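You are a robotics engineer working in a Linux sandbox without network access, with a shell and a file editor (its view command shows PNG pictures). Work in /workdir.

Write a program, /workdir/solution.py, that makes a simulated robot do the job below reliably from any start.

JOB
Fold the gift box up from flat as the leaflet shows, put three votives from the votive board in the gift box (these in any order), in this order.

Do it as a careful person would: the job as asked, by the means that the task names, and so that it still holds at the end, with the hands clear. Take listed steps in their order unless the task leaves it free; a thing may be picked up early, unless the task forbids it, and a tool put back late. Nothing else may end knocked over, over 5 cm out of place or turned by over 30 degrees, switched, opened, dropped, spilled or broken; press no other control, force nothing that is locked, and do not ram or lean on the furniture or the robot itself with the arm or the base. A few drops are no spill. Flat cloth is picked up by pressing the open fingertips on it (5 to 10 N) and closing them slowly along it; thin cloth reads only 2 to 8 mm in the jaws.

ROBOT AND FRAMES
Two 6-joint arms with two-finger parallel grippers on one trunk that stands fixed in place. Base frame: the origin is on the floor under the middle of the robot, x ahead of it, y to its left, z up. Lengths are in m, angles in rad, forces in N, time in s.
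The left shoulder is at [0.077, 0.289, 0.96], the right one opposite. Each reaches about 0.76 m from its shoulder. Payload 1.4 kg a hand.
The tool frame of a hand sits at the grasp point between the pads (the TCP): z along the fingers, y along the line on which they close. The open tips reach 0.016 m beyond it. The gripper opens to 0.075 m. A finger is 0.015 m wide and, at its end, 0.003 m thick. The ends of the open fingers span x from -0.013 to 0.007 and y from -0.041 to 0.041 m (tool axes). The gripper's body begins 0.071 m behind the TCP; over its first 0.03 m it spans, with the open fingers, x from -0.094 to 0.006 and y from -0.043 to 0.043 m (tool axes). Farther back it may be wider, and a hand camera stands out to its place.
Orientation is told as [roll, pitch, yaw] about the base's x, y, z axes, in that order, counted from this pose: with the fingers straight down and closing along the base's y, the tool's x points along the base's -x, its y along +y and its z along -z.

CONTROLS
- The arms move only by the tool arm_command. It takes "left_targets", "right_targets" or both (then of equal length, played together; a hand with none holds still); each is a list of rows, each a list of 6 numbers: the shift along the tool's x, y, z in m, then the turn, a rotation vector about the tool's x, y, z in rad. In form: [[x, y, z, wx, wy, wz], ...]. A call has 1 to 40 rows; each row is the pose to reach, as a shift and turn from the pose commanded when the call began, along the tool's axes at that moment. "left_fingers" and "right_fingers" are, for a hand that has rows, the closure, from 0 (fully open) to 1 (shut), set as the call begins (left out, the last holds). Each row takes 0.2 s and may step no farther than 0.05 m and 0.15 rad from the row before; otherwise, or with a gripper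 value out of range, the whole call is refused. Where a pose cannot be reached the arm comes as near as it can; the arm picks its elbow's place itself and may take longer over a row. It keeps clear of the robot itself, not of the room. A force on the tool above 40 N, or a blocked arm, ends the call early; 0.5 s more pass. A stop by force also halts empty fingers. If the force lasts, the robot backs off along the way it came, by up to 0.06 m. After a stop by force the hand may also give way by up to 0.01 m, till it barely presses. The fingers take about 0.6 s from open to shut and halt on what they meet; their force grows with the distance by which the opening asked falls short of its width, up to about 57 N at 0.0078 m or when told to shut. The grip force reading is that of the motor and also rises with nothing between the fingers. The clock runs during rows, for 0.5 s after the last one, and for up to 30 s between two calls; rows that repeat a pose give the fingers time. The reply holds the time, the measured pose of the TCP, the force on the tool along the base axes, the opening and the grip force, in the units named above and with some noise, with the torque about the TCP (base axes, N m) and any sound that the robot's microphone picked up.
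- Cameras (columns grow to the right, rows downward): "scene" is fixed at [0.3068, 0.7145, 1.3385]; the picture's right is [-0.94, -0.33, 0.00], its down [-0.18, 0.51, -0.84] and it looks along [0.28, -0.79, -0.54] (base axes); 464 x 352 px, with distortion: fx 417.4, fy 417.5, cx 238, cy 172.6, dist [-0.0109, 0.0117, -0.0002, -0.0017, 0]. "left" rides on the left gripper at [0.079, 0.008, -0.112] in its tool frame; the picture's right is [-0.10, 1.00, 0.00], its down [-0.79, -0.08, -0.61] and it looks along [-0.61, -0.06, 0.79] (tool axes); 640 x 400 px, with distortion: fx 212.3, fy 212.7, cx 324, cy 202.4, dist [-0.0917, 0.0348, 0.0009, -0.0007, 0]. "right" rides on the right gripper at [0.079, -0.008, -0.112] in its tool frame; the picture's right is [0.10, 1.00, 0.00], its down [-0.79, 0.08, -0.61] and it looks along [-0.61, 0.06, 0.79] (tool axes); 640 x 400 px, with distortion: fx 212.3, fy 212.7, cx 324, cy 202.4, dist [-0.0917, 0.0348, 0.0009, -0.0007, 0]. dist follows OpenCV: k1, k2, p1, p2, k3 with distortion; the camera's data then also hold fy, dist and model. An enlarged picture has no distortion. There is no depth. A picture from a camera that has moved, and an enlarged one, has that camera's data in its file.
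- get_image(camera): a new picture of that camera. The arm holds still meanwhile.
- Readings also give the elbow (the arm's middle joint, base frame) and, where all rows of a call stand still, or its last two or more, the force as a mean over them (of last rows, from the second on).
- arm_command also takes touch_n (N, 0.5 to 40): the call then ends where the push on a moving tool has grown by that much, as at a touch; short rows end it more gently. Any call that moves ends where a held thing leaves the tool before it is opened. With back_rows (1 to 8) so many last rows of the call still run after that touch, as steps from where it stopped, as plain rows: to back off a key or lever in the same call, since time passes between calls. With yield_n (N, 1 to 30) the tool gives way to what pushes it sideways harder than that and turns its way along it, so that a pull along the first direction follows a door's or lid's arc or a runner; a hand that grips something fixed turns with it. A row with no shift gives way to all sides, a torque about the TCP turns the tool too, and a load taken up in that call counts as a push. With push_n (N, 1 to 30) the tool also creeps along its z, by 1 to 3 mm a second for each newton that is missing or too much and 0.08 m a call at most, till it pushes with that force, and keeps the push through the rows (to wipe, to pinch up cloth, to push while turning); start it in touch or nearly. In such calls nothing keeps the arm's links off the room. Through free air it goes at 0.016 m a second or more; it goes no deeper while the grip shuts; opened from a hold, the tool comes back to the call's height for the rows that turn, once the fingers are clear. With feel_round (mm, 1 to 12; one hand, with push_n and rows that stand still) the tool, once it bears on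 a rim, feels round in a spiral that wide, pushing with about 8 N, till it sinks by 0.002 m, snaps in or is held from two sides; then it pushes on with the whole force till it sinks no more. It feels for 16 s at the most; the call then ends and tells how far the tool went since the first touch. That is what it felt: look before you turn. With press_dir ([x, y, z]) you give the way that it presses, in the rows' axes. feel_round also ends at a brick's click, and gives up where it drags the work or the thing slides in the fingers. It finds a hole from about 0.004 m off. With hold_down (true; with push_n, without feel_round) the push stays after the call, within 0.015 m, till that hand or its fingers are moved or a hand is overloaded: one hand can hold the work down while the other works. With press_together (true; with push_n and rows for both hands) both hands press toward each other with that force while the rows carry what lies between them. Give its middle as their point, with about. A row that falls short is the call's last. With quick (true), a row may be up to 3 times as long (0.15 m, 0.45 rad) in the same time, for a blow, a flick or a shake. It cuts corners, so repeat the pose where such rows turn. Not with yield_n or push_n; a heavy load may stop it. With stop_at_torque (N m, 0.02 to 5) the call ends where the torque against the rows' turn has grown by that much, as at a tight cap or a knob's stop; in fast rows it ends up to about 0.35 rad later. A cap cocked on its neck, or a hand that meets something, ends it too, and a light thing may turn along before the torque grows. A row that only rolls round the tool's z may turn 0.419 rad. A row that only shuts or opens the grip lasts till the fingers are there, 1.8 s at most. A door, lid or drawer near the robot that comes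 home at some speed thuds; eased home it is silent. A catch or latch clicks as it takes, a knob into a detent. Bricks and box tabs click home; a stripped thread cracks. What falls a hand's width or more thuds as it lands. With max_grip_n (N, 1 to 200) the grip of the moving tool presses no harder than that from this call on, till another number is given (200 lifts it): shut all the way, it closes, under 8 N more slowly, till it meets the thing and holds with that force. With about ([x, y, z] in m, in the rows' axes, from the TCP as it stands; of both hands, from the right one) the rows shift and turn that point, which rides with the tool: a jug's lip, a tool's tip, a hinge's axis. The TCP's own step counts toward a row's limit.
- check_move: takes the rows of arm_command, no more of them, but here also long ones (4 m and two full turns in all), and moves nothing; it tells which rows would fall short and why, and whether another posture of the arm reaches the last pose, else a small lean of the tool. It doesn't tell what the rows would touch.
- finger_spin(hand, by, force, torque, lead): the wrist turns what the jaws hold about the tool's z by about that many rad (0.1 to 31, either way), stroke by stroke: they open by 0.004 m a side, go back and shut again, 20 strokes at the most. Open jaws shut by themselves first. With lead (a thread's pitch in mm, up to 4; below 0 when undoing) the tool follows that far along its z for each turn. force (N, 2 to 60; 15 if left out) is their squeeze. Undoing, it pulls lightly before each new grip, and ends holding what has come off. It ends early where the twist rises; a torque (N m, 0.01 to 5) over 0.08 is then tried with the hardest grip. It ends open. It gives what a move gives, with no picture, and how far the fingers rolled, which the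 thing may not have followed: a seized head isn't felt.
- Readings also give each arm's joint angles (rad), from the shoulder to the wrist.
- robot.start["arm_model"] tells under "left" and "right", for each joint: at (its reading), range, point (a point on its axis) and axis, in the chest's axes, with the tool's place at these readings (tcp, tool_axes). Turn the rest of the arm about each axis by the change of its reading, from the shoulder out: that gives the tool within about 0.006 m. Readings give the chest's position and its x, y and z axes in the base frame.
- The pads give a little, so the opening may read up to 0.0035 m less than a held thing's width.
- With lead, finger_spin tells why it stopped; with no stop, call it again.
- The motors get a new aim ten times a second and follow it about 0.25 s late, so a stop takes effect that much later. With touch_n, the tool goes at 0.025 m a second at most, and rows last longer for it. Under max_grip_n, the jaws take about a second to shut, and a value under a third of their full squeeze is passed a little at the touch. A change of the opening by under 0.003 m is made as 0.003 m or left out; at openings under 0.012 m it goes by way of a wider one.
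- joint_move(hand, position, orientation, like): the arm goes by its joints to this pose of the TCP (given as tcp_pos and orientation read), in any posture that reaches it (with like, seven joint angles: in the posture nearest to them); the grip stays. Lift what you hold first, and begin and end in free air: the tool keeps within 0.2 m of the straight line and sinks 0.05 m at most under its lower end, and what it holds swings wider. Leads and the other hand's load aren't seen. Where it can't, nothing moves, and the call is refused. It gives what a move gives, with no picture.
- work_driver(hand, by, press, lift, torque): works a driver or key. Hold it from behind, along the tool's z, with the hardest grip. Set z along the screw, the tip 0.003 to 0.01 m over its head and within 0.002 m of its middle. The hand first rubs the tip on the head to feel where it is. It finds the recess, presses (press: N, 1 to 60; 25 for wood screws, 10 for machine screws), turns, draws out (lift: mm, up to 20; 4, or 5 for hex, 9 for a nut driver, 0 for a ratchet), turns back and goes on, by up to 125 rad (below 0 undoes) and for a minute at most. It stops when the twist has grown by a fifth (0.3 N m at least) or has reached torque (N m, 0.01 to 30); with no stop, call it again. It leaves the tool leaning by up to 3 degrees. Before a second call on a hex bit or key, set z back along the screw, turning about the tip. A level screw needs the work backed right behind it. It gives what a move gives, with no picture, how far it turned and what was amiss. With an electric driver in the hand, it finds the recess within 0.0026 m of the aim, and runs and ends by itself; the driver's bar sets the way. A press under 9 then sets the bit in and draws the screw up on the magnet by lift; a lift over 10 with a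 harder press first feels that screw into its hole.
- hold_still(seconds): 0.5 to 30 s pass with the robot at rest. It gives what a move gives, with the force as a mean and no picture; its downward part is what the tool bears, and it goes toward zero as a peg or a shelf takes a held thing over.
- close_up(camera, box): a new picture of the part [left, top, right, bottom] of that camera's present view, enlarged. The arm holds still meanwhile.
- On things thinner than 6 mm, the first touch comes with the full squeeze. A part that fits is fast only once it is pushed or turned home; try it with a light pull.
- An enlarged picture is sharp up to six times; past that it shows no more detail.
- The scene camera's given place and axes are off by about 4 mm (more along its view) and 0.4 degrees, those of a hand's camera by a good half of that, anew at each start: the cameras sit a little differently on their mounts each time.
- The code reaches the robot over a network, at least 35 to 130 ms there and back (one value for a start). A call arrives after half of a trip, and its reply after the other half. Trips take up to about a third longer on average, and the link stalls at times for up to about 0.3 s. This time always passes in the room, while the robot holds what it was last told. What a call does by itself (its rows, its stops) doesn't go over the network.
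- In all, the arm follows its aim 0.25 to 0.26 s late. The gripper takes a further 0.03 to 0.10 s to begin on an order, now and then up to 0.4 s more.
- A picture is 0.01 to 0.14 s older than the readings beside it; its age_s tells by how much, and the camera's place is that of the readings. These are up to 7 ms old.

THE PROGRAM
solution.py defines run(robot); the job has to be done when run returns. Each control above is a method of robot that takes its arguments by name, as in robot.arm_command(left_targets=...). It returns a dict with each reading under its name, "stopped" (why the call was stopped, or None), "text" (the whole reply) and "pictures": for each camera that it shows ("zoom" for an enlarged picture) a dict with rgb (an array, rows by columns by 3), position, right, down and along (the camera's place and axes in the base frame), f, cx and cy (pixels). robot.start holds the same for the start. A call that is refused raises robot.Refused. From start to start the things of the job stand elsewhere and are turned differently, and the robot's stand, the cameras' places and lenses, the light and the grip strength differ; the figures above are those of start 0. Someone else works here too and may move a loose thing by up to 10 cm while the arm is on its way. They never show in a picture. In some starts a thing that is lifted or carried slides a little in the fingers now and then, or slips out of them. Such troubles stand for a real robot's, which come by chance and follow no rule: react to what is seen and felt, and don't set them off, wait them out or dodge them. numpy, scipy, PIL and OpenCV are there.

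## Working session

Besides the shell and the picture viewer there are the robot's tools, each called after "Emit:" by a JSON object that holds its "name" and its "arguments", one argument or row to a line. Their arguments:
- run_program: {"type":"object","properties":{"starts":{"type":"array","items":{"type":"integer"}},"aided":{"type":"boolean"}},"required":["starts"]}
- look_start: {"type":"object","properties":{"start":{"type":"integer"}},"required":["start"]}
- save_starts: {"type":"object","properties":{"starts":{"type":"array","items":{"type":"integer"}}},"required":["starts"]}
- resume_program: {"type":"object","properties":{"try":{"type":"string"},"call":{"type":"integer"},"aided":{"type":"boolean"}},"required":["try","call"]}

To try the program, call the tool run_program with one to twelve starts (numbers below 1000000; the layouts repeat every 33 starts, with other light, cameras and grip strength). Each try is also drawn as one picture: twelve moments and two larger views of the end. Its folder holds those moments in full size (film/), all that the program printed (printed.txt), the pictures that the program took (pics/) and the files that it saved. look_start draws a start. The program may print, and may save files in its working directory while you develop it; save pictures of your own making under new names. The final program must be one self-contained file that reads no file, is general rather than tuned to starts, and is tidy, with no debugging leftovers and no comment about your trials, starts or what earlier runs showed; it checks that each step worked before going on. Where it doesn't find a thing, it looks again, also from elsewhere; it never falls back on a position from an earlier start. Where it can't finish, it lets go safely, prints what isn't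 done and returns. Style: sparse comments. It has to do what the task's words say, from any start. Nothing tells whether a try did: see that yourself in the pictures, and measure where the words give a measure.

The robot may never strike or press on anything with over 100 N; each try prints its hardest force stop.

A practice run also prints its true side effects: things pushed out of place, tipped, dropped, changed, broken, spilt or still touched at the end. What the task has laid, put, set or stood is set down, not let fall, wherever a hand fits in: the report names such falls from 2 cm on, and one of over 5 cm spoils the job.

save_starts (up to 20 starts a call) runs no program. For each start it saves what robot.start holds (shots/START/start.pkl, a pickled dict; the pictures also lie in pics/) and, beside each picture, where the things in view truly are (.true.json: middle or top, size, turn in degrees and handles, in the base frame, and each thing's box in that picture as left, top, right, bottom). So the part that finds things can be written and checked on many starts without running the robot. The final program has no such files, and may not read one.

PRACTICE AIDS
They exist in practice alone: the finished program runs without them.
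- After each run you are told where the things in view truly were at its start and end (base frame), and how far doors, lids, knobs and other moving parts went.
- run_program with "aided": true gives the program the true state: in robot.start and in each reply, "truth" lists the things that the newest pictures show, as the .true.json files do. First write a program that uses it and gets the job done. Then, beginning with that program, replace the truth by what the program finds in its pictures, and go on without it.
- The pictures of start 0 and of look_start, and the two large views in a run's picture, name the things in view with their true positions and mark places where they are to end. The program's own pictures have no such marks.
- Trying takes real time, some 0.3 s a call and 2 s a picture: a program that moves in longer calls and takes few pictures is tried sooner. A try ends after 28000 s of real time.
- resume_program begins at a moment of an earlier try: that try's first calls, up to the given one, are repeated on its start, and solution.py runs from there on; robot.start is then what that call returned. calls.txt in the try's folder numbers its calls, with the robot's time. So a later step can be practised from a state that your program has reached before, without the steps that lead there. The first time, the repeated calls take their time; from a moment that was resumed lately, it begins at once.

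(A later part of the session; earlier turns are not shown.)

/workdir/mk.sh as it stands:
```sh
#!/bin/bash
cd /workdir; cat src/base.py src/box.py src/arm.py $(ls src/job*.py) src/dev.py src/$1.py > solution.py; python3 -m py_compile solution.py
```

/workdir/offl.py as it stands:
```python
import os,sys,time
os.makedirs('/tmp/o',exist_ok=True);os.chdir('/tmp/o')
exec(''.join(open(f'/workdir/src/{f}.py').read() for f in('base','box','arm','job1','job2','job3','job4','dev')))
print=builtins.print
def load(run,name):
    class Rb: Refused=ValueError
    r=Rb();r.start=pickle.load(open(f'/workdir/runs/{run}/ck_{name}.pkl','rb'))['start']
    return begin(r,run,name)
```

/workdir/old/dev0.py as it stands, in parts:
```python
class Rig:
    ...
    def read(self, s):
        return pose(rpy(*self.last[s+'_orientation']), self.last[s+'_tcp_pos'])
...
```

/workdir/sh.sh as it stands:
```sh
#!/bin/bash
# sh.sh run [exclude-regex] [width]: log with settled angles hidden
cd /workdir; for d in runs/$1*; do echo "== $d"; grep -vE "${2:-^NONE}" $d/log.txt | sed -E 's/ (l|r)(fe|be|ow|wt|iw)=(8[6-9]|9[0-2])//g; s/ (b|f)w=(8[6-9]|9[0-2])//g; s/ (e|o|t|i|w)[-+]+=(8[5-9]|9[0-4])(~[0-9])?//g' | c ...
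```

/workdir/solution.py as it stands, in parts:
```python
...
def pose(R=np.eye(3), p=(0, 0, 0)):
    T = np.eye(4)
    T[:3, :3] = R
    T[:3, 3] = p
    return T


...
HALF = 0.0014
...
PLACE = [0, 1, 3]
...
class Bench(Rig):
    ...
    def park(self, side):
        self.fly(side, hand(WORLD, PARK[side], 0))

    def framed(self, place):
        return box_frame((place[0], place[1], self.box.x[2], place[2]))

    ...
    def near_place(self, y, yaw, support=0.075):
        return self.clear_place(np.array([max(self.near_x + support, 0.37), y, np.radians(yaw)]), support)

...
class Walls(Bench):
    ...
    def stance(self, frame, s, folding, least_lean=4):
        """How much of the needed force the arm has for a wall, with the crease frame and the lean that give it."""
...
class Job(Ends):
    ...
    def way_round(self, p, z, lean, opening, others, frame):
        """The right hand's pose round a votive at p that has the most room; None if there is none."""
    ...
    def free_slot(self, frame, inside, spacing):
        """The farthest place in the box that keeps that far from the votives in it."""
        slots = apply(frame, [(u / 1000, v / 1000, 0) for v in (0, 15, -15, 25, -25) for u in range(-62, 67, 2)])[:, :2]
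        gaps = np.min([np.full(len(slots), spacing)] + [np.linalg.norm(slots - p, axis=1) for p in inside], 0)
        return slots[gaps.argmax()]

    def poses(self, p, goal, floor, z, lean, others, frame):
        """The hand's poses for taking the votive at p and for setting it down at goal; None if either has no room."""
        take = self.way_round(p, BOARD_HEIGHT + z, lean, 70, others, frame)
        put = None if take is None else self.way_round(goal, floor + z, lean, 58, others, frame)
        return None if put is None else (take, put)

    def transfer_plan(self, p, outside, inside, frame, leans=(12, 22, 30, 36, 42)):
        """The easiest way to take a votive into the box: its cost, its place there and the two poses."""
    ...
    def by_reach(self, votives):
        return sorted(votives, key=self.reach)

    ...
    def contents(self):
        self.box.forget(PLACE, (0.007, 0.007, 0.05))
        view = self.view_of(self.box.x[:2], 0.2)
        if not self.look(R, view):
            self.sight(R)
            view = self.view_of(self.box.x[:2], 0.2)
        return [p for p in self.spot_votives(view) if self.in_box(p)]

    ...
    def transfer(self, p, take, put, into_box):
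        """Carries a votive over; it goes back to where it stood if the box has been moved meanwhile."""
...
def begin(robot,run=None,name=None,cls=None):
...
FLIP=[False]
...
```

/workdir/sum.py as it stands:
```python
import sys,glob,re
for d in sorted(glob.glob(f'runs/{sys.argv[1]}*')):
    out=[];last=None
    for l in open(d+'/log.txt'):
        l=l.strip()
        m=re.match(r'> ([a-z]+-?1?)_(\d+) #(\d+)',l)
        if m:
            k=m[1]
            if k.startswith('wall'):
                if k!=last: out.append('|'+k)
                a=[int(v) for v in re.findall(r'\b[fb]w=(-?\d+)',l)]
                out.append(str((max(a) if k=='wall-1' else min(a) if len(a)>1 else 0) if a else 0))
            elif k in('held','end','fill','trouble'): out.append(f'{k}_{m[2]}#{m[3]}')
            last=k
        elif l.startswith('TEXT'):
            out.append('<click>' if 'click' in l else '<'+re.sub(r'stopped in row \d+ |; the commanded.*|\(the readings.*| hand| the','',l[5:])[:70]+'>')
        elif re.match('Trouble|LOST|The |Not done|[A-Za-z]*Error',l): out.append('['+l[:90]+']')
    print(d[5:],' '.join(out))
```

Emit:
{"name": "run_program", "arguments": {
  "starts": [61,38,39,40,33,42,55,47],
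  "aided": true
}}

```text
start 61: the program ran to its end; ended at 952 s after 603 calls; force stops 0; side effects: none; picture: runs/086_start61/film.png
truly, at the start (base frame, m): gift box middle [0.516, 0.168, 0.741], turned 122.0 degrees; votive middle [0.7, -0.109, 0.769], turned -81.0 degrees; gift box inside top [0.512, 0.166, 0.743], turned 122.0 degrees; votive middle [0.528, -0.137, 0.769], turned -81.0 degrees; votive middle [0.614, -0.123, 0.769], turned -81.0 degrees; gift box right back ear middle [0.38, 0.229, 0.741], turned to 0.0 degrees (shut 90.0, open 0.0); gift box right outer wall middle [0.446, 0.278, 0.741], turned to 0.0 degrees (shut 90.0, open 0.0); gift box right wall top middle [0.43, 0.303, 0.741], turned to -0.0 degrees (shut 90.0, open 0.0); gift box back wall middle [0.446, 0.123, 0.741], turned to -0.0 degrees (shut 90.0, open 0.0); gift box right inner wall middle [0.415, 0.328, 0.741], turned to -0.0 degrees (shut 90.0, open 0.0); gift box right front ear middle [0.518, 0.317, 0.741], turned to 0.0 degrees (shut 90.0, open 0.0); gift box front wall middle [0.586, 0.212, 0.741], turned to -0.0 degrees (shut 90.0, open 0.0); gift box left back ear middle [0.513, 0.019, 0.741], turned to 0.0 degrees (shut 90.0, open 0.0); gift box left outer wall middle [0.585, 0.058, 0.741], turned to 0.0 degrees (shut 90.0, open 0.0); votive board middle [0.614, -0.123, 0.743], turned -81.0 degrees; gift box left wall top middle [0.601, 0.033, 0.742], turned to -0.0 degrees (shut 90.0, open 0.0)
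truly, at the end (base frame, m): gift box middle [0.424, 0.055, 0.741], turned -93.0 degrees; votive middle [0.421, 0.115, 0.766], turned -21.0 degrees; votive middle [0.423, 0.057, 0.766], turned -8.0 degrees; votive middle [0.419, 0.001, 0.766], turned -11.0 degrees; gift box left wall top middle [0.429, 0.155, 0.795], turned to 88.6 degrees (shut 90.0, open 0.0); gift box left outer wall middle [0.429, 0.158, 0.768], turned to 89.5 degrees (shut 90.0, open 0.0); gift box left inner wall middle [0.429, 0.151, 0.769], turned to 90.6 degrees (shut 90.0, open 0.0); gift box right wall top middle [0.42, -0.045, 0.795], turned to 88.1 degrees (shut 90.0, open 0.0); gift box right outer wall middle [0.42, -0.049, 0.768], turned to 89.5 degrees (shut 90.0, open 0.0); mailing box middle [0.614, 0.59, 0.762], turned 149.0 degrees; gift box front wall middle [0.368, 0.057, 0.768], turned to 89.8 degrees (shut 90.0, open 0.0)
truly, parts that move: gift box right back ear turns from 90 (shut) to 0 (open) degrees: 0 at the start, -54.8 to 172 on the way, 89.5 at the end; gift box right outer wall turns from 90 (shut) to 0 (open) degrees: 0 at the start, 0 to 90.6 on the way, 89.5 at the end; gift box right wall top turns from 90 (shut) to 0 (open) degrees: -0 at the start, -0 to 99.9 on the way, 88.1 at the end; gift box back wall turns from 90 (shut) to 0 (open) degrees: -0 at the start, -0 to 157.2 on the way, 90.2 at the end; gift box right inner wall turns from 90 (shut) to 0 (open) degrees: -0 at the start, -0 to 110.3 on the way, 91.2 at the end; gift box right front ear turns from 90 (shut) to 0 (open) degrees: 0 at the start, -36.3 to 169.5 on the way, 89.5 at the end; gift box front wall turns from 90 (shut) to 0 (open) degrees: -0 at the start, -0 to 151.7 on the way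, 89.8 at the end; gift box left back ear turns from 90 (shut) to 0 (open) degrees: 0 at the start, -54.8 to 172 on the way, 89.5 at the end

start 38: the program ran to its end; ended at 909 s after 575 calls; force stops 1, the hardest at 40 N; side effects: none; picture: runs/086_start38/film.png
truly, at the start (base frame, m): gift box middle [0.501, 0.304, 0.741], turned 82.0 degrees; votive middle [0.585, 0.003, 0.769], turned -177.0 degrees; gift box inside top [0.497, 0.305, 0.743], turned 82.0 degrees; votive middle [0.589, -0.084, 0.769], turned -177.0 degrees; votive middle [0.593, -0.171, 0.769], turned -177.0 degrees; gift box left back ear middle [0.402, 0.193, 0.741], turned to 0.0 degrees (shut 90.0, open 0.0); gift box left wall top middle [0.478, 0.146, 0.741], turned to -0.0 degrees (shut 90.0, open 0.0); gift box left inner wall middle [0.474, 0.117, 0.741], turned to -0.0 degrees (shut 90.0, open 0.0); gift box back wall middle [0.419, 0.316, 0.741], turned to -0.0 degrees (shut 90.0, open 0.0); gift box left outer wall middle [0.482, 0.176, 0.741], turned to 0.0 degrees (shut 90.0, open 0.0); gift box left front ear middle [0.564, 0.169, 0.741], turned to -0.0 degrees (shut 90.0, open 0.0); gift box right back ear middle [0.438, 0.439, 0.741], turned to -0.0 degrees (shut 90.0, open 0.0); gift box front wall middle [0.583, 0.292, 0.741], turned to -0.0 degrees (shut 90.0, open 0.0); gift box right outer wall middle [0.52, 0.433, 0.741], turned to 0.0 degrees (shut 90.0, open 0.0); gift box right wall top middle [0.524, 0.462, 0.741], turned to -0.0 degrees (shut 90.0, open 0.0)
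truly, at the end (base frame, m): gift box middle [0.448, -0.008, 0.741], turned -93.0 degrees; votive middle [0.449, 0.047, 0.766], turned -91.0 degrees; gift box inside top [0.452, -0.009, 0.743], turned -93.0 degrees; votive middle [0.445, -0.012, 0.766], turned -108.0 degrees; votive middle [0.438, -0.073, 0.766], turned -105.0 degrees; gift box right wall top middle [0.443, -0.109, 0.795], turned to 88.6 degrees (shut 90.0, open 0.0); gift box right outer wall middle [0.443, -0.112, 0.768], turned to 89.5 degrees (shut 90.0, open 0.0); gift box right inner wall middle [0.443, -0.105, 0.769], turned to 90.7 degrees (shut 90.0, open 0.0); gift box left wall top middle [0.454, 0.092, 0.795], turned to 88.7 degrees (shut 90.0, open 0.0); mailing box middle [0.545, 0.664, 0.762], turned 164.0 degrees; gift box front wall middle [0.392, -0.006, 0.768], turned to 90.5 degrees (shut 90.0, open 0.0); gift box left outer wall middle [0.454, 0.095, 0.768], turned to 89.5 degrees (shut 90.0, open 0.0); gift box left inner wall middle [0.453, 0.088, 0.769], turned to 90.5 degrees (shut 90.0, open 0.0); votive board middle [0.589, -0.123, 0.743], turned -169.0 degrees; gift box back wall middle [0.504, -0.011, 0.768], turned to 90.4 degrees (shut 90.0, open 0.0)
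truly, parts that move: gift box left back ear turns from 90 (shut) to 0 (open) degrees: 0 at the start, -50.9 to 172 on the way, 89.5 at the end; gift box left wall top turns from 90 (shut) to 0 (open) degrees: -0 at the start, -0 to 100.2 on the way, 88.7 at the end; gift box left inner wall turns from 90 (shut) to 0 (open) degrees: -0 at the start, -0 to 110.8 on the way, 90.5 at the end; gift box back wall turns from 90 (shut) to 0 (open) degrees: -0 at the start, -0 to 156 on the way, 90.4 at the end; gift box left outer wall turns from 90 (shut) to 0 (open) degrees: 0 at the start, -4.3 to 90.5 on the way, 89.5 at the end; gift box left front ear turns from 90 (shut) to 0 (open) degrees: -0 at the start, -31.7 to 170 on the way, 89.5 at the end; gift box right back ear turns from 90 (shut) to 0 (open) degrees: -0 at the start, -50.9 to 172 on the way, 89.5 at the end; gift box front wall turns from 90 (shut) to 0 (open) degrees: -0 at the start, -0 to 150.5 on the way, 90.5 at the end

start 39: the program ran to its end; ended at 142 s after 98 calls; force stops 0; side effects: none; picture: runs/086_start39/film.png
truly, at the start (base frame, m): gift box middle [0.519, 0.256, 0.741], turned -68.0 degrees; votive middle [0.492, -0.139, 0.769], turned -148.0 degrees; gift box inside top [0.522, 0.258, 0.743], turned -68.0 degrees; votive middle [0.539, -0.212, 0.769], turned -148.0 degrees; votive middle [0.445, -0.065, 0.769], turned -148.0 degrees; gift box front wall middle [0.442, 0.225, 0.741], turned to -0.0 degrees (shut 90.0, open 0.0); gift box right front ear middle [0.49, 0.11, 0.741], turned to 0.0 degrees (shut 90.0, open 0.0); gift box left front ear middle [0.396, 0.34, 0.741], turned to -0.0 degrees (shut 90.0, open 0.0); gift box right outer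 wall middle [0.568, 0.136, 0.741], turned to 0.0 degrees (shut 90.0, open 0.0); gift box left outer wall middle [0.469, 0.376, 0.741], turned to 0.0 degrees (shut 90.0, open 0.0); gift box right wall top middle [0.579, 0.108, 0.741], turned to -0.0 degrees (shut 90.0, open 0.0); gift box left wall top middle [0.458, 0.404, 0.741], turned to -0.0 degrees (shut 90.0, open 0.0); gift box right inner wall middle [0.591, 0.081, 0.741], turned to -0.0 degrees (shut 90.0, open 0.0); gift box back wall middle [0.596, 0.288, 0.741], turned to -0.0 degrees (shut 90.0, open 0.0); gift box left inner wall middle [0.447, 0.431, 0.741], turned to -0.0 degrees (shut 90.0, open 0.0); gift box right back ear middle [0.642, 0.172, 0.741], turned to -0.0 degrees (shut 90.0, open 0.0)
truly, at the end (base frame, m): gift box middle [0.541, 0.266, 0.742], turned -69.0 degrees; votive middle [0.492, -0.139, 0.769], turned -148.0 degrees; gift box inside top [0.545, 0.267, 0.743], turned -69.0 degrees; votive middle [0.539, -0.212, 0.769], turned -148.0 degrees; votive middle [0.445, -0.065, 0.769], turned -148.0 degrees; gift box left front ear middle [0.431, 0.357, 0.763], turned to 0.0 degrees (shut 90.0, open 0.0); gift box left inner wall middle [0.473, 0.442, 0.742], turned to -0.0 degrees (shut 90.0, open 0.0); gift box left wall top middle [0.483, 0.415, 0.742], turned to -0.0 degrees (shut 90.0, open 0.0); gift box left outer wall middle [0.494, 0.387, 0.742], turned to 0.0 degrees (shut 90.0, open 0.0); gift box front wall middle [0.476, 0.24, 0.764], turned to 59.3 degrees (shut 90.0, open 0.0); gift box left back ear middle [0.572, 0.411, 0.742], turned to 0.0 degrees (shut 90.0, open 0.0); votive board middle [0.492, -0.139, 0.743], turned -148.0 degrees; gift box back wall middle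 [0.618, 0.296, 0.742], turned to 0.6 degrees (shut 90.0, open 0.0); mailing box middle [0.602, 0.615, 0.762], turned 6.0 degrees; gift box right front ear middle [0.521, 0.124, 0.763], turned to 0.0 degrees (shut 90.0, open 0.0)
truly, parts that move: gift box front wall turns from 90 (shut) to 0 (open) degrees: -0 at the start, -0 to 116.2 on the way, 59.3 at the end; gift box right front ear turns from 90 (shut) to 0 (open) degrees: 0 at the start, 0 to 0 on the way, 0 at the end; gift box left front ear turns from 90 (shut) to 0 (open) degrees: -0 at the start, -0 to -0 on the way, 0 at the end; gift box right outer wall turns from 90 (shut) to 0 (open) degrees: 0 at the start, 0 to 0.6 on the way, 0.2 at the end; gift box left outer wall turns from 90 (shut) to 0 (open) degrees: 0 at the start, 0 to 0.4 on the way, 0 at the end; gift box right wall top turns from 90 (shut) to 0 (open) degrees: -0 at the start, -0 to -0 on the way, -0 at the end; gift box left wall top turns from 90 (shut) to 0 (open) degrees: -0 at the start, -0 to -0 on the way, -0 at the end; gift box right inner wall turns from 90 (shut) to 0 (open) degrees: -0 at the start, -0 to -0 on the way, -0 at the end

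start 40: the program ran to its end; ended at 818 s after 510 calls; force stops 0; side effects: none; picture: runs/086_start40/film.png
truly, at the start (base frame, m): gift box middle [0.503, 0.246, 0.741], turned -104.0 degrees; votive middle [0.504, -0.045, 0.769], turned -15.0 degrees; gift box inside top [0.507, 0.245, 0.743], turned -104.0 degrees; votive middle [0.481, -0.129, 0.769], turned -15.0 degrees; votive middle [0.458, -0.212, 0.769], turned -15.0 degrees; gift box right front ear middle [0.393, 0.145, 0.741], turned to -0.0 degrees (shut 90.0, open 0.0); gift box front wall middle [0.422, 0.266, 0.741], turned to -0.0 degrees (shut 90.0, open 0.0); gift box right outer wall middle [0.471, 0.12, 0.741], turned to 0.0 degrees (shut 90.0, open 0.0); gift box right wall top middle [0.464, 0.091, 0.741], turned to -0.0 degrees (shut 90.0, open 0.0); gift box right inner wall middle [0.456, 0.063, 0.741], turned to -0.0 degrees (shut 90.0, open 0.0); gift box right back ear middle [0.551, 0.105, 0.741], turned to -0.0 degrees (shut 90.0, open 0.0); gift box left front ear middle [0.454, 0.387, 0.741], turned to -0.0 degrees (shut 90.0, open 0.0); gift box back wall middle [0.583, 0.226, 0.741], turned to -0.0 degrees (shut 90.0, open 0.0); gift box left outer wall middle [0.534, 0.372, 0.741], turned to 0.0 degrees (shut 90.0, open 0.0); votive board middle [0.481, -0.129, 0.743], turned -15.0 degrees; gift box left wall top middle [0.542, 0.401, 0.741], turned to -0.0 degrees (shut 90.0, open 0.0)
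truly, at the end (base frame, m): gift box middle [0.449, 0.148, 0.741], turned 89.0 degrees; votive middle [0.504, -0.045, 0.769], turned -15.0 degrees; gift box inside top [0.445, 0.148, 0.743], turned 89.0 degrees; votive middle [0.481, -0.129, 0.769], turned -15.0 degrees; votive middle [0.458, -0.212, 0.769], turned -15.0 degrees; gift box right wall top middle [0.451, 0.248, 0.795], turned to 88.0 degrees (shut 90.0, open 0.0); gift box right outer wall middle [0.451, 0.251, 0.768], turned to 89.5 degrees (shut 90.0, open 0.0); gift box right inner wall middle [0.451, 0.244, 0.769], turned to 91.2 degrees (shut 90.0, open 0.0); gift box back wall middle [0.393, 0.149, 0.768], turned to 90.6 degrees (shut 90.0, open 0.0); votive board middle [0.481, -0.129, 0.743], turned -15.0 degrees; gift box front wall middle [0.505, 0.147, 0.768], turned to 90.6 degrees (shut 90.0, open 0.0); mailing box middle [0.59, 0.628, 0.762], turned 162.0 degrees; gift box left wall top middle [0.448, 0.048, 0.795], turned to 88.4 degrees (shut 90.0, open 0.0)
truly, parts that move: gift box right front ear turns from 90 (shut) to 0 (open) degrees: -0 at the start, -76.3 to 172 on the way, 89.5 at the end; gift box front wall turns from 90 (shut) to 0 (open) degrees: -0 at the start, -0 to 162.8 on the way, 90.6 at the end; gift box right outer wall turns from 90 (shut) to 0 (open) degrees: 0 at the start, -6.8 to 90.5 on the way, 89.5 at the end; gift box right wall top turns from 90 (shut) to 0 (open) degrees: -0 at the start, -0 to 100.4 on the way, 88 at the end; gift box right inner wall turns from 90 (shut) to 0 (open) degrees: -0 at the start, -0 to 110.4 on the way, 91.2 at the end; gift box right back ear turns from 90 (shut) to 0 (open) degrees: -0 at the start, -32.2 to 172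 on the way, 89.5 at the end; gift box left front ear turns from 90 (shut) to 0 (open) degrees: -0 at the start, -76.3 to 172 on the way, 89.5 at the end; gift box back wall turns from 90 (shut) to 0 (open) degrees: -0 at the start, -0 to 150.8 on the way, 90.6 at the end

start 33: the program ran to its end; ended at 42 s after 21 calls; force stops 0; side effects: none; picture: runs/086_start33/film.png
truly, at the start (base frame, m): gift box middle [0.524, 0.099, 0.741], turned -117.0 degrees; votive middle [0.525, -0.219, 0.769], turned -80.0 degrees; gift box inside top [0.528, 0.097, 0.743], turned -117.0 degrees; votive middle [0.611, -0.204, 0.769], turned -80.0 degrees; votive middle [0.696, -0.188, 0.769], turned -80.0 degrees; gift box right front ear middle [0.395, 0.024, 0.741], turned to 0.0 degrees (shut 90.0, open 0.0); gift box front wall middle [0.45, 0.137, 0.741], turned to -0.0 degrees (shut 90.0, open 0.0); gift box right inner wall middle [0.439, -0.07, 0.741], turned to -0.0 degrees (shut 90.0, open 0.0); gift box right outer wall middle [0.466, -0.017, 0.741], turned to 0.0 degrees (shut 90.0, open 0.0); gift box right wall top middle [0.452, -0.044, 0.741], turned to -0.0 degrees (shut 90.0, open 0.0); gift box left front ear middle [0.507, 0.247, 0.741], turned to -0.0 degrees (shut 90.0, open 0.0); gift box right back ear middle [0.541, -0.049, 0.741], turned to 0.0 degrees (shut 90.0, open 0.0); votive board middle [0.611, -0.204, 0.743], turned -80.0 degrees; gift box left outer wall middle [0.582, 0.215, 0.741], turned to 0.0 degrees (shut 90.0, open 0.0); gift box back wall middle [0.598, 0.062, 0.741], turned to -0.0 degrees (shut 90.0, open 0.0); gift box left wall top middle [0.596, 0.242, 0.741], turned to -0.0 degrees (shut 90.0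, open 0.0)
truly, at the end (base frame, m): gift box middle [0.524, 0.099, 0.741], turned -117.0 degrees; votive middle [0.525, -0.219, 0.769], turned -80.0 degrees; gift box inside top [0.528, 0.097, 0.743], turned -117.0 degrees; votive middle [0.611, -0.204, 0.769], turned -80.0 degrees; votive middle [0.696, -0.188, 0.769], turned -80.0 degrees; gift box left front ear middle [0.507, 0.247, 0.741], turned to -0.0 degrees (shut 90.0, open 0.0); gift box right inner wall middle [0.439, -0.07, 0.741], turned to -0.0 degrees (shut 90.0, open 0.0); gift box front wall middle [0.45, 0.137, 0.741], turned to -0.0 degrees (shut 90.0, open 0.0); gift box right wall top middle [0.452, -0.044, 0.741], turned to -0.0 degrees (shut 90.0, open 0.0); votive board middle [0.611, -0.204, 0.743], turned -80.0 degrees; gift box left inner wall middle [0.609, 0.268, 0.741], turned to -0.0 degrees (shut 90.0, open 0.0); gift box left wall top middle [0.596, 0.242, 0.741], turned to -0.0 degrees (shut 90.0, open 0.0); gift box left outer wall middle [0.582, 0.215, 0.741], turned to 0.0 degrees (shut 90.0, open 0.0); mailing box middle [0.662, 0.519, 0.762], turned -83.0 degrees; gift box right outer wall middle [0.466, -0.017, 0.741], turned to 0.0 degrees (shut 90.0, open 0.0)
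truly, parts that move: gift box right front ear turns from 90 (shut) to 0 (open) degrees: 0 at the start, 0 to 0 on the way, 0 at the end; gift box front wall turns from 90 (shut) to 0 (open) degrees: -0 at the start, -0 to -0 on the way, -0 at the end; gift box right inner wall turns from 90 (shut) to 0 (open) degrees: -0 at the start, -0 to -0 on the way, -0 at the end; gift box right outer wall turns from 90 (shut) to 0 (open) degrees: 0 at the start, 0 to 0 on the way, 0 at the end; gift box right wall top turns from 90 (shut) to 0 (open) degrees: -0 at the start, -0 to -0 on the way, -0 at the end; gift box left front ear turns from 90 (shut) to 0 (open) degrees: -0 at the start, -0 to -0 on the way, -0 at the end; gift box right back ear turns from 90 (shut) to 0 (open) degrees: 0 at the start, 0 to 0 on the way, 0 at the end; gift box left outer wall turns from 90 (shut) to 0 (open) degrees: 0 at the start, 0 to 0 on the way, 0 at the end

start 42: the program ran to its end; ended at 1077 s after 646 calls; force stops 1, the hardest at 40 N; side effects: none; picture: runs/086_start42/film.png
truly, at the start (base frame, m): gift box middle [0.526, 0.204, 0.741], turned -86.0 degrees; votive middle [0.567, -0.192, 0.769], turned -157.0 degrees; gift box inside top [0.53, 0.204, 0.743], turned -86.0 degrees; votive middle [0.602, -0.272, 0.769], turned -157.0 degrees; votive middle [0.533, -0.112, 0.769], turned -157.0 degrees; gift box front wall middle [0.443, 0.198, 0.741], turned to -0.0 degrees (shut 90.0, open 0.0); gift box right front ear middle [0.454, 0.074, 0.741], turned to 0.0 degrees (shut 90.0, open 0.0); gift box left front ear middle [0.435, 0.322, 0.741], turned to 0.0 degrees (shut 90.0, open 0.0); gift box right outer wall middle [0.536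, 0.075, 0.741], turned to 0.0 degrees (shut 90.0, open 0.0); gift box right wall top middle [0.538, 0.045, 0.741], turned to -0.0 degrees (shut 90.0, open 0.0); gift box left outer wall middle [0.516, 0.334, 0.741], turned to 0.0 degrees (shut 90.0, open 0.0); gift box right inner wall middle [0.54, 0.015, 0.741], turned to -0.0 degrees (shut 90.0, open 0.0); gift box left wall top middle [0.514, 0.364, 0.741], turned to -0.0 degrees (shut 90.0, open 0.0); gift box back wall middle [0.609, 0.21, 0.741], turned to -0.0 degrees (shut 90.0, open 0.0); gift box right back ear middle [0.617, 0.086, 0.741], turned to -0.0 degrees (shut 90.0, open 0.0); gift box left inner wall middle [0.512, 0.393, 0.741], turned to -0.0 degrees (shut 90.0, open 0.0)
truly, at the end (base frame, m): gift box middle [0.475, 0.06, 0.741], turned 86.0 degrees; votive middle [0.475, 0.118, 0.766], turned -117.0 degrees; gift box inside top [0.471, 0.06, 0.743], turned 86.0 degrees; votive middle [0.473, 0.06, 0.766], turned -82.0 degrees; votive middle [0.469, 0.008, 0.766], turned -78.0 degrees; gift box right wall top middle [0.483, 0.16, 0.795], turned to 88.7 degrees (shut 90.0, open 0.0); gift box right outer wall middle [0.483, 0.163, 0.768], turned to 89.5 degrees (shut 90.0, open 0.0); gift box right inner wall middle [0.483, 0.156, 0.769], turned to 90.5 degrees (shut 90.0, open 0.0); mailing box middle [0.574, 0.579, 0.762], turned -87.0 degrees; votive board middle [0.567, -0.192, 0.743], turned -157.0 degrees; gift box left wall top middle [0.467, -0.04, 0.795], turned to 88.9 degrees (shut 90.0, open 0.0); gift box left outer wall middle [0.467, -0.044, 0.768], turned to 89.5 degrees (shut 90.0, open 0.0); gift box left inner wall middle [0.468, -0.036, 0.769], turned to 90.3 degrees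 (shut 90.0, open 0.0); gift box back wall middle [0.419, 0.064, 0.768], turned to 90.2 degrees (shut 90.0, open 0.0)
truly, parts that move: gift box front wall turns from 90 (shut) to 0 (open) degrees: -0 at the start, -0 to 148.3 on the way, 89.5 at the end; gift box right front ear turns from 90 (shut) to 0 (open) degrees: 0 at the start, -24.7 to 165.5 on the way, 89.5 at the end; gift box left front ear turns from 90 (shut) to 0 (open) degrees: 0 at the start, -24.7 to 172 on the way, 89.5 at the end; gift box right outer wall turns from 90 (shut) to 0 (open) degrees: 0 at the start, -4.7 to 90.5 on the way, 89.5 at the end; gift box right wall top turns from 90 (shut) to 0 (open) degrees: -0 at the start, -0 to 98.7 on the way, 88.7 at the end; gift box left outer wall turns from 90 (shut) to 0 (open) degrees: 0 at the start, -0.2 to 90.7 on the way, 89.5 at the end; gift box right inner wall turns from 90 (shut) to 0 (open) degrees: -0 at the start, -0 to 109.7 on the way, 90.5 at the end; gift box left wall top turns from 90 (shut) to 0 (open) degrees: -0 at the start, -0.1 to 99.7 on the way, 88.9 at the end

start 55: the program ran to its end; ended at 158 s after 112 calls; force stops 0; side effects: none; picture: runs/086_start55/film.png
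truly, at the start (base frame, m): gift box middle [0.503, 0.07, 0.741], turned -107.0 degrees; votive middle [0.587, -0.235, 0.769], turned 96.0 degrees; gift box inside top [0.507, 0.069, 0.743], turned -107.0 degrees; votive middle [0.414, -0.252, 0.769], turned 96.0 degrees; votive middle [0.501, -0.244, 0.769], turned 96.0 degrees; gift box right inner wall middle [0.449, -0.111, 0.741], turned to -0.0 degrees (shut 90.0, open 0.0); gift box right front ear middle [0.389, -0.026, 0.741], turned to -0.0 degrees (shut 90.0, open 0.0); gift box front wall middle [0.423, 0.094, 0.741], turned to -0.0 degrees (shut 90.0, open 0.0); votive board middle [0.501, -0.244, 0.743], turned 96.0 degrees; gift box right wall top middle [0.457, -0.083, 0.741], turned to -0.0 degrees (shut 90.0, open 0.0); gift box right outer wall middle [0.466, -0.055, 0.741], turned to 0.0 degrees (shut 90.0, open 0.0); gift box left front ear middle [0.46, 0.213, 0.741], turned to -0.0 degrees (shut 90.0, open 0.0); gift box right back ear middle [0.545, -0.073, 0.741], turned to -0.0 degrees (shut 90.0, open 0.0); gift box left outer wall middle [0.54, 0.195, 0.741], turned to 0.0 degrees (shut 90.0, open 0.0); gift box back wall middle [0.583, 0.046, 0.741], turned to -0.0 degrees (shut 90.0, open 0.0); gift box left wall top middle [0.549, 0.223, 0.741], turned to -0.0 degrees (shut 90.0, open 0.0)
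truly, at the end (base frame, m): gift box middle [0.469, 0.067, 0.741], turned -105.0 degrees; votive middle [0.587, -0.235, 0.769], turned 96.0 degrees; gift box inside top [0.473, 0.065, 0.743], turned -105.0 degrees; votive middle [0.414, -0.252, 0.769], turned 96.0 degrees; votive middle [0.501, -0.244, 0.769], turned 96.0 degrees; mailing box middle [0.54, 0.468, 0.762], turned -103.0 degrees; gift box left front ear middle [0.437, 0.205, 0.764], turned to 0.0 degrees (shut 90.0, open 0.0); votive board middle [0.501, -0.244, 0.743], turned 96.0 degrees; gift box right inner wall middle [0.419, -0.116, 0.742], turned to 0.0 degrees (shut 90.0, open 0.0); gift box left inner wall middle [0.52, 0.249, 0.742], turned to -0.0 degrees (shut 90.0, open 0.0); gift box left wall top middle [0.512, 0.221, 0.742], turned to -0.0 degrees (shut 90.0, open 0.0); gift box right wall top middle [0.427, -0.088, 0.742], turned to 0.0 degrees (shut 90.0, open 0.0); gift box left outer wall middle [0.504, 0.192, 0.742], turned to 0.0 degrees (shut 90.0, open 0.0); gift box right front ear middle [0.371, -0.036, 0.764], turned to 0.0 degrees (shut 90.0, open 0.0); gift box right outer wall middle [0.435, -0.059, 0.742], turned to 0.0 degrees (shut 90.0, open 0.0); gift box front wall middle [0.404, 0.085, 0.765], turned to 63.6 degrees (shut 90.0, open 0.0)
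truly, parts that move: gift box right inner wall turns from 90 (shut) to 0 (open) degrees: -0 at the start, -0 to -0 on the way, 0 at the end; gift box right front ear turns from 90 (shut) to 0 (open) degrees: -0 at the start, -0 to -0 on the way, 0 at the end; gift box front wall turns from 90 (shut) to 0 (open) degrees: -0 at the start, -0 to 120 on the way, 63.6 at the end; gift box right wall top turns from 90 (shut) to 0 (open) degrees: -0 at the start, -0 to -0 on the way, 0 at the end; gift box right outer wall turns from 90 (shut) to 0 (open) degrees: 0 at the start, 0 to 0.1 on the way, 0 at the end; gift box left front ear turns from 90 (shut) to 0 (open) degrees: -0 at the start, -0 to -0 on the way, 0 at the end; gift box right back ear turns from 90 (shut) to 0 (open) degrees: -0 at the start, -0 to -0 on the way, 0 at the end; gift box left outer wall turns from 90 (shut) to 0 (open) degrees: 0 at the start, 0 to 0.1 on the way, 0 at the end

start 47: the program ran to its end; ended at 892 s after 552 calls; force stops 0; side effects: fb votive3 was dropped, not set down; votive was let fall 7 cm into its place; picture: runs/086_start47/film.png
truly, at the start (base frame, m): gift box middle [0.503, 0.071, 0.741], turned -88.0 degrees; votive middle [0.427, -0.282, 0.769], turned 83.0 degrees; gift box inside top [0.507, 0.071, 0.743], turned -88.0 degrees; votive middle [0.513, -0.293, 0.769], turned 83.0 degrees; votive middle [0.599, -0.304, 0.769], turned 83.0 degrees; gift box front wall middle [0.42, 0.068, 0.741], turned to -0.0 degrees (shut 90.0, open 0.0); votive board middle [0.513, -0.293, 0.743], turned 83.0 degrees; gift box right front ear middle [0.426, -0.056, 0.741], turned to -0.0 degrees (shut 90.0, open 0.0); gift box left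 front ear middle [0.417, 0.193, 0.741], turned to -0.0 degrees (shut 90.0, open 0.0); gift box right inner wall middle [0.51, -0.118, 0.741], turned to -0.0 degrees (shut 90.0, open 0.0); gift box right wall top middle [0.509, -0.089, 0.741], turned to -0.0 degrees (shut 90.0, open 0.0); gift box right outer wall middle [0.508, -0.059, 0.741], turned to 0.0 degrees (shut 90.0, open 0.0); gift box left outer wall middle [0.499, 0.201, 0.741], turned to 0.0 degrees (shut 90.0, open 0.0); gift box left wall top middle [0.498, 0.231, 0.741], turned to -0.0 degrees (shut 90.0, open 0.0); gift box left inner wall middle [0.497, 0.26, 0.741], turned to -0.0 degrees (shut 90.0, open 0.0); gift box back wall middle [0.586, 0.074, 0.741], turned to -0.0 degrees (shut 90.0, open 0.0)
truly, at the end (base frame, m): gift box middle [0.459, -0.059, 0.741], turned 89.0 degrees; votive middle [0.457, -0.113, 0.766], turned 131.0 degrees; gift box inside top [0.455, -0.059, 0.743], turned 89.0 degrees; votive middle [0.459, 0.004, 0.766], turned 164.0 degrees; votive middle [0.453, -0.051, 0.766], turned 175.0 degrees; gift box left wall top middle [0.456, -0.159, 0.795], turned to 89.9 degrees (shut 90.0, open 0.0); gift box left outer wall middle [0.456, -0.163, 0.768], turned to 89.5 degrees (shut 90.0, open 0.0); mailing box middle [0.513, 0.486, 0.762], turned 60.0 degrees; gift box left inner wall middle [0.456, -0.155, 0.768], turned to 89.3 degrees (shut 90.0, open 0.0); votive board middle [0.513, -0.293, 0.743], turned 83.0 degrees; gift box back wall middle [0.403, -0.058, 0.768], turned to 90.4 degrees (shut 90.0, open 0.0); gift box front wall middle [0.515, -0.061, 0.768], turned to 89.5 degrees (shut 90.0, open 0.0)
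truly, parts that move: gift box front wall turns from 90 (shut) to 0 (open) degrees: -0 at the start, -0 to 148.4 on the way, 89.5 at the end; gift box right front ear turns from 90 (shut) to 0 (open) degrees: -0 at the start, -25.1 to 161.6 on the way, 89.5 at the end; gift box left front ear turns from 90 (shut) to 0 (open) degrees: -0 at the start, -25.1 to 164.9 on the way, 89.5 at the end; gift box right inner wall turns from 90 (shut) to 0 (open) degrees: -0 at the start, -0 to 110.4 on the way, 90.7 at the end; gift box right wall top turns from 90 (shut) to 0 (open) degrees: -0 at the start, -0 to 98.5 on the way, 88.5 at the end; gift box right outer wall turns from 90 (shut) to 0 (open) degrees: 0 at the start, -4.8 to 90.5 on the way, 89.5 at the end; gift box left outer wall turns from 90 (shut) to 0 (open) degrees: 0 at the start, -1.8 to 90.5 on the way, 89.5 at the end; gift box left wall top turns from 90 (shut) to 0 (open) degrees: -0 at the start, -0.1 to 98.9 on the way, 89.9 at the end
```

```bash
cd /workdir; python3 sum.py 086
```

```text
086_start33 [Trouble in raising the front wall: a long wall is out of reach] trouble_1#14 [Trouble in raising the front wall: a long wall is out of reach] trouble_2#19
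086_start38 |wall-1 15 23 28 33 53 79 87 |wall1 14 23 30 36 62 83 held_1#299 <click> end_1#369 held_2#393 <(left): held thing left tool> <click> <(left): force on tool passed its limit at 40 N > end_2#467 fill_1#491 fill_2#518 fill_3#547 fill_4#573 [The box is folded and holds three votives.]
086_start39 |wall-1 15 23 29 34 [Trouble in raising the front wall: a place is out of the left arm's reach] trouble_1#87 [Trouble in raising the front wall: the box is not where it was] trouble_2#96
086_start40 |wall-1 15 24 30 47 77 90 |wall1 14 24 29 34 62 85 held_1#283 <click> end_1#366 held_2#388 <click> end_2#466 fill_1#489 [Trouble in putting the votives in: a votive is out of reach] trouble_1#491 fill_2#506 [Trouble in putting the votives in: a votive is out of reach] trouble_2#508
086_start42 |wall-1 16 <(left): force on tool passed its limit at 40 N > 17 25 31 54 81 |wall1 0 13 22 27 32 58 81 held_1#287 [Trouble in closing the first end: an ear does not stay in] trouble_1#337 held_2#359 <click> end_1#437 held_3#462 <click> end_2#532 fill_1#555 fill_2#586 fill_3#617 fill_4#644 [The box is folded and holds three votives.]
086_start47 |wall-1 14 21 27 32 62 80 |wall1 13 20 25 30 62 81 held_1#275 <click> end_1#349 held_2#379 <click> end_2#452 fill_1#476 <(right): held thing left tool> fill_2#494 fill_3#522 fill_4#549 [The box is folded and holds three votives.]
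086_start55 |wall-1 14 22 27 32 [Trouble in raising the front wall: a place is out of the left arm's reach] trouble_1#101 [Trouble in raising the front wall: the box is not where it was] trouble_2#110
086_start61 |wall-1 15 23 28 33 57 76 88 |wall1 12 20 25 30 51 85 held_1#287 <click> end_1#367 held_2#391 <(right): arm was blocked> <click> end_2#465 fill_1#489 fill_2#518 fill_3#545 fill_4#573 fill_5#601 [The box is folded and holds three votives.]
```

```bash
cd /workdir; for s in 33 39 55; do echo "== $s"; grep -v "^  File\|^    [a-z~^ (]\|Traceback\|run_path" runs/086_start$s/log.txt | tail -n 16 | cut -c1-140; grep -m1 -A14 Traceback runs/086_start$s/log.txt | grep ", in " | tail -3;  done; grep -B3 -A3 -m1 "^Trouble" runs/086_start39/log.txt | head -0; echo; ./sh.sh 086_start47 NONE 140 | awk '/^> fill_1 /,/^> fill_2 /'; ./sh.sh 086_start40 NONE 140 | awk '/^> end_2 /,/^Trouble/'
```

```text
== 33
  look#3 l 96 s0.04 0.527 0.085 0.741 -116.5  | T  box 0.524 0.099 -117
  look#6 l 149 s0.02 0.532 0.096 0.744 -115.8  | T  box 0.524 0.099 -117
  look#8 l 108 s0.02 0.531 0.100 0.748 -116.1  | T  box 0.524 0.099 -117
  look#10 l 123 s0.02 0.532 0.099 0.745 -116.3  | T  box 0.524 0.099 -117
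  look#12 l 93 s0.01 0.530 0.100 0.748 -116.5  | T  box 0.524 0.099 -117
  votives [ 713 -197][17 -9  8] [ 625 -214][ 14 -10   8] [ 537 -230][ 12 -11   9]
Trouble in raising the front wall: a long wall is out of reach

> trouble_1 #14 clicks 0  box 0.524 0.099 -117
  look#18 l 125 s0.02 0.530 0.097 0.751 -116.9  | T  box 0.524 0.099 -117
Trouble in raising the front wall: a long wall is out of reach

> trouble_2 #19 clicks 0  box 0.524 0.099 -117
  File "solution.py", line 1466, in <lambda>
  File "solution.py", line 1044, in raise_wall
  File "solution.py", line 937, in stroke
== 39
   hover: +[-66.5 -38.7 7.2] -[-66.6 -106.6 3.8] al 2.9 w 68.0 N 0 F [1 2 0] fw=34 box 0.525 0.257 -68
   press: +[-67.3 -41.8 -0.4] -[-67.4 -109.4 -2.8] al 2.1 w 67.6 N 0 F [ 1  3 21] fw=34 box 0.525 0.257 -68
   shut: +[-67.2 -43.0 -1.1] -[-67.4 -102.8 -3.2] al 2.1 w 59.8 N 14 F [ 1 -4 27] fw=34 box 0.523 0.257 -67
   roll14: +[-66.3 -41.5 0.6] -[-66.7 -88.8 11.0] al -12.3 w 48.5 N 4 F [ 2 -3 28] fw=65 box 0.523 0.257 -67
   roll27: +[-65.6 -40.2 1.8] -[-65.8 -54.4 7.9] al -23.2 w 15.5 N 12 F [ 0 -4 26] fw=116 box 0.523 0.257 -67
Trouble in raising the front wall: a place is out of the left arm's reach
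ne 967, in stroke

> trouble_1 #87 clicks 0 fw=116 box 0.523 0.257 -67
  look#94 l -43 s0.11 0.560 0.278 0.746 -68.2 w-=34 | T fw=59 box 0.541 0.266 -69
  look#94 l 44 s0.11 0.561 0.278 0.746 -68.1 w-=34 | T fw=59 box 0.541 0.266 -69
  look#96 l -26 s0.13 0.557 0.276 0.747 -71.6 w-=36 | T fw=59 box 0.541 0.266 -69
  look#96 l 111 s0.20 0.542 0.269 0.747 -68.0 w-=34 | T fw=59 box 0.541 0.266 -69
Trouble in raising the front wall: the box is not where it was

> trouble_2 #96 clicks 0 fw=59 box 0.541 0.266 -69
  File "solution.py", line 1475, in work
  File "solution.py", line 805, in find_again
  File "solution.py", line 741, in sight
== 55
   hover: +[-63.9 -38.7 8.0] -[-64.3 -108.5 4.4] al 2.9 w 69.9 N 0 F [ 0  2 -1] fw=32 box 0.452 0.071 -104
   press: +[-61.9 -42.2 -1.5] -[-62.8 -111.9 -4.0] al 2.1 w 69.7 N 0 F [ 0  2 21] fw=32 box 0.452 0.071 -104
   shut: +[-63.3 -42.1 -2.0] -[-63.7 -94.7 -4.7] al 2.9 w 52.7 N 4 F [ 0 -3 25] fw=47 box 0.451 0.071 -104
   roll14: +[-63.5 -41.9 -1.4] -[-63.7 -60.1 2.0] al -10.4 w 18.6 N 8 F [ 2 -1 24] fw=100 box 0.451 0.071 -104
   roll27: +[-64.2 -39.5 -1.8] -[-64.3 -53.2 4.8] al -25.7 w 15.1 N 9 F [ 0 -5 27] fw=120 box 0.451 0.071 -104
Trouble in raising the front wall: a place is out of the left arm's reach
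ne 967, in stroke

> trouble_1 #101 clicks 0 fw=120 box 0.451 0.071 -104
  look#108 l -111 s0.22 0.464 0.067 0.747 -104.7 w-=31 | T fw=64 box 0.469 0.067 -105
  look#108 l 111 s0.22 0.464 0.067 0.747 -104.7 w-=31 | T fw=64 box 0.469 0.067 -105
  look#110 l -114 s0.19 0.463 0.066 0.747 -104.4 w-=31 | T fw=64 box 0.469 0.067 -105
  look#110 l 114 s0.19 0.464 0.066 0.747 -104.4 w-=31 | T fw=64 box 0.469 0.067 -105
Trouble in raising the front wall: the box is not where it was

> trouble_2 #110 clicks 0 fw=64 box 0.469 0.067 -105
  File "solution.py", line 1475, in work
  File "solution.py", line 805, in find_again
  File "solution.py", line 741, in sight

> fill_1 #476 clicks 2 box 0.459 -0.059 89
  votives [ 601 -316][  2 -12   0] [ 515 -304][  2 -11   0] [ 429 -292][  2 -10   0]
  look#480 r 89 s0.00 0.464 -0.062 0.742 -92.3 | T box 0.459 -0.059 89
  votives 
stance 22.0 -0.029
  votives [ 606 -318][  7 -14  -1] [ 521 -306][  8 -13   0] [ 432 -292][  5 -10   0]
  votives [ 607 -317][  8 -13  -1] [ 518 -305][  5 -12   1] [ 427 -298][  0 -16   8]
   round: +[201.9 -26.3 28.4] -[271.6 -21.9 28.2] al 0.2 w 69.8 N 0 F [0 0 1] box 0.459 -0.059 89
   gripped: +[213.0 -25.0 28.1] -[257.5 -21.9 27.6] al 0.6 w 44.6 N 23 F [-1 -2  2] box 0.459 -0.059 89
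  TEXT stopped in row 14 (right hand): the held thing left the tool; the commanded pose is now the measured one
  look#494 r 221 s0.05 0.465 -0.066 0.742 -92.1 | T box 0.459 -0.059 89
  votives [ 606 -314][  7 -10   0] [ 519 -302][ 6 -9  0] [ 462 -120][ 5 -7  2]
> fill_2 #494 clicks 2 box 0.459 -0.059 89
> end_2 #466 clicks 2 box 0.435 0.162 103
  votives [ 463 -226][  5 -14   2] [ 486 -139][  5 -10   3] [509 -52][ 5 -7  2]
carry -1 [ 0.055 -0.058  0.036] [-0.31  0.   -0.95] 2 2 [ 0.449  0.144 -1.606]
   carried: +[55.1 -59.1 35.3] -[55.1 -56.7 35.3] al -0.6 w 2.4 N 21 F [-2  2  1] box 0.448 0.148 89
  look#479 r 110 s0.01 0.452 0.148 0.744 -91.1 | T box 0.449 0.148 89
  look#481 r 217 s0.02 0.454 0.146 0.744 -91.3 | T box 0.449 0.148 89
  look#483 r 194 s0.01 0.454 0.145 0.744 -91.7 | T box 0.449 0.148 89
  look#485 r 188 s0.02 0.454 0.145 0.744 -91.6 | T box 0.449 0.148 89
  look#487 r 98 s0.00 0.454 0.145 0.744 -91.6 | T box 0.449 0.148 89
  look#489 r 225 s0.02 0.457 0.143 0.744 -91.6 | T box 0.449 0.148 89
  votives [511 -51][ 7 -6  1]
> fill_1 #489 clicks 2 box 0.449 0.148 89
  votives [504 -56][  0 -11   1] [ 482 -139][  1 -10   1] [ 459 -222][  1 -10   1]
Trouble in putting the votives in: a votive is out of reach
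```

```bash
cd /workdir; sed -n 965,968p runs/086_start39/solution.py | cut -c1-150; cat > src/e1.py <<'E'
def run(robot):
    g=begin(robot,'086_start47','fill_2');FLIP[0]=True;self=g;box=g.box
    try:
        inside=self.contents();p=inside[0]
        slot=self.free_slot(box.frame,[],.056)
        for lean in (12,22,30,36):
            take=self.way_round(p,2*HALF+.018,lean,70,[],box.frame);put=self.way_round(slot,2*HALF+.018,lean,58,[],box.frame)
            if take is not None and put is not None: break
        self.transfer(p,pose(p=(0,0,.0032))@take,put,True)
        self.contents();g.park(R);print('> DONE')
    except Exception:
        import traceback;print(traceback.format_exc()[-900:])
E
./mk.sh e1; python3 - <<'E'
exec(open('/workdir/offl.py').read())
g=load('086_start33','trouble_1');box=g.box;print(g.near_x,g.far_x,g.left_y,box.x[PLACE])
for yaw in (-117,-105,-90):
  for sup in (.075,.06):
    for dy in (0,.03,.06):
        p=g.near_place(box.x[1]+dy,yaw,sup);print(yaw,sup,dy,p.round(3),[round(g.stance(g.framed(p),-1,k)[0],2) for k in (0,1)])
for run in ('086_start40',):
  g=load(run,'fill_1');box=g.box
  for yaw in (-40,-55,-70,-80,-92,-112):
    for y in (.06,):
        p=g.near_place(y,yaw,.072 if abs(yaw+90)<12 else .085);frame=g.framed(p);out=g.by_reach(g.board);ins=[];s=''
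        while out:
            v=out.pop(0);c,slot,poses=g.transfer_plan(v,out,ins,frame,(12,22,30,36,42,47,52));ins.append(slot)
            s+=f' {np.degrees(np.arccos(-poses[0][2,2])):.0f}/{c:.0f}' if poses else ' NONE'
        print(yaw,p.round(3),s)
E
```

```text
            width = arm.opening
            y = self.finger_in(K, inner)[1]
            self.go({L: at(y, z, -roll, max(width - 10, 2))}, press(18, 3, 1.0), fingers={L: 0}, max_grip_n=20); rep(self,'close')  #DEV
            if not 25 < arm.opening < width - 1:
0.37883107077033323 0.6948808235791873 0.320974758756701 [ 0.52988082  0.09769662 -2.03585094]
-117 0.075 0 [ 0.454  0.098 -2.042] [0.0, np.float64(1.81)]
-117 0.075 0.03 [ 0.454  0.104 -2.042] [0.0, np.float64(1.82)]
-117 0.075 0.06 [ 0.454  0.11  -2.042] [0.0, np.float64(1.84)]
-117 0.06 0 [ 0.439  0.098 -2.042] [np.float64(1.32), np.float64(1.91)]
-117 0.06 0.03 [ 0.439  0.104 -2.042] [np.float64(1.31), np.float64(1.93)]
-117 0.06 0.06 [ 0.439  0.11  -2.042] [np.float64(1.31), np.float64(1.94)]
-105 0.075 0 [ 0.454  0.098 -1.833] [np.float64(1.32), np.float64(1.9)]
-105 0.075 0.03 [ 0.454  0.104 -1.833] [np.float64(1.32), np.float64(1.91)]
-105 0.075 0.06 [ 0.454  0.102 -1.833] [np.float64(1.32), np.float64(1.91)]
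-105 0.06 0 [ 0.439  0.098 -1.833] [np.float64(1.3), np.float64(2.01)]
-105 0.06 0.03 [ 0.439  0.104 -1.833] [np.float64(1.31), np.float64(2.03)]
-105 0.06 0.06 [ 0.439  0.102 -1.833] [np.float64(1.31), np.float64(2.02)]
-90 0.075 0 [ 0.454  0.098 -1.571] [np.float64(1.31), np.float64(2.01)]
-90 0.075 0.03 [ 0.454  0.104 -1.571] [np.float64(1.32), np.float64(2.03)]
-90 0.075 0.06 [ 0.454  0.102 -1.571] [np.float64(1.32), np.float64(2.02)]
-90 0.06 0 [ 0.439  0.098 -1.571] [np.float64(1.35), np.float64(2.13)]
-90 0.06 0.03 [ 0.439  0.104 -1.571] [np.float64(1.36), np.float64(2.15)]
-90 0.06 0.06 [ 0.439  0.102 -1.571] [np.float64(1.36), np.float64(2.15)]
-40 [ 0.482  0.132 -0.698]  NONE NONE NONE
-55 [ 0.477  0.148 -0.96 ]  NONE NONE 36/-160
-70 [ 0.462  0.148 -1.222]  NONE 36/-160 30/-166
-80 [ 0.449  0.14  -1.396]  NONE 30/-176 22/-184
-92 [ 0.454  0.14  -1.606]  NONE 30/-176 22/-184
-112 [ 0.472  0.148 -1.955]  NONE 36/-170 22/-184
```

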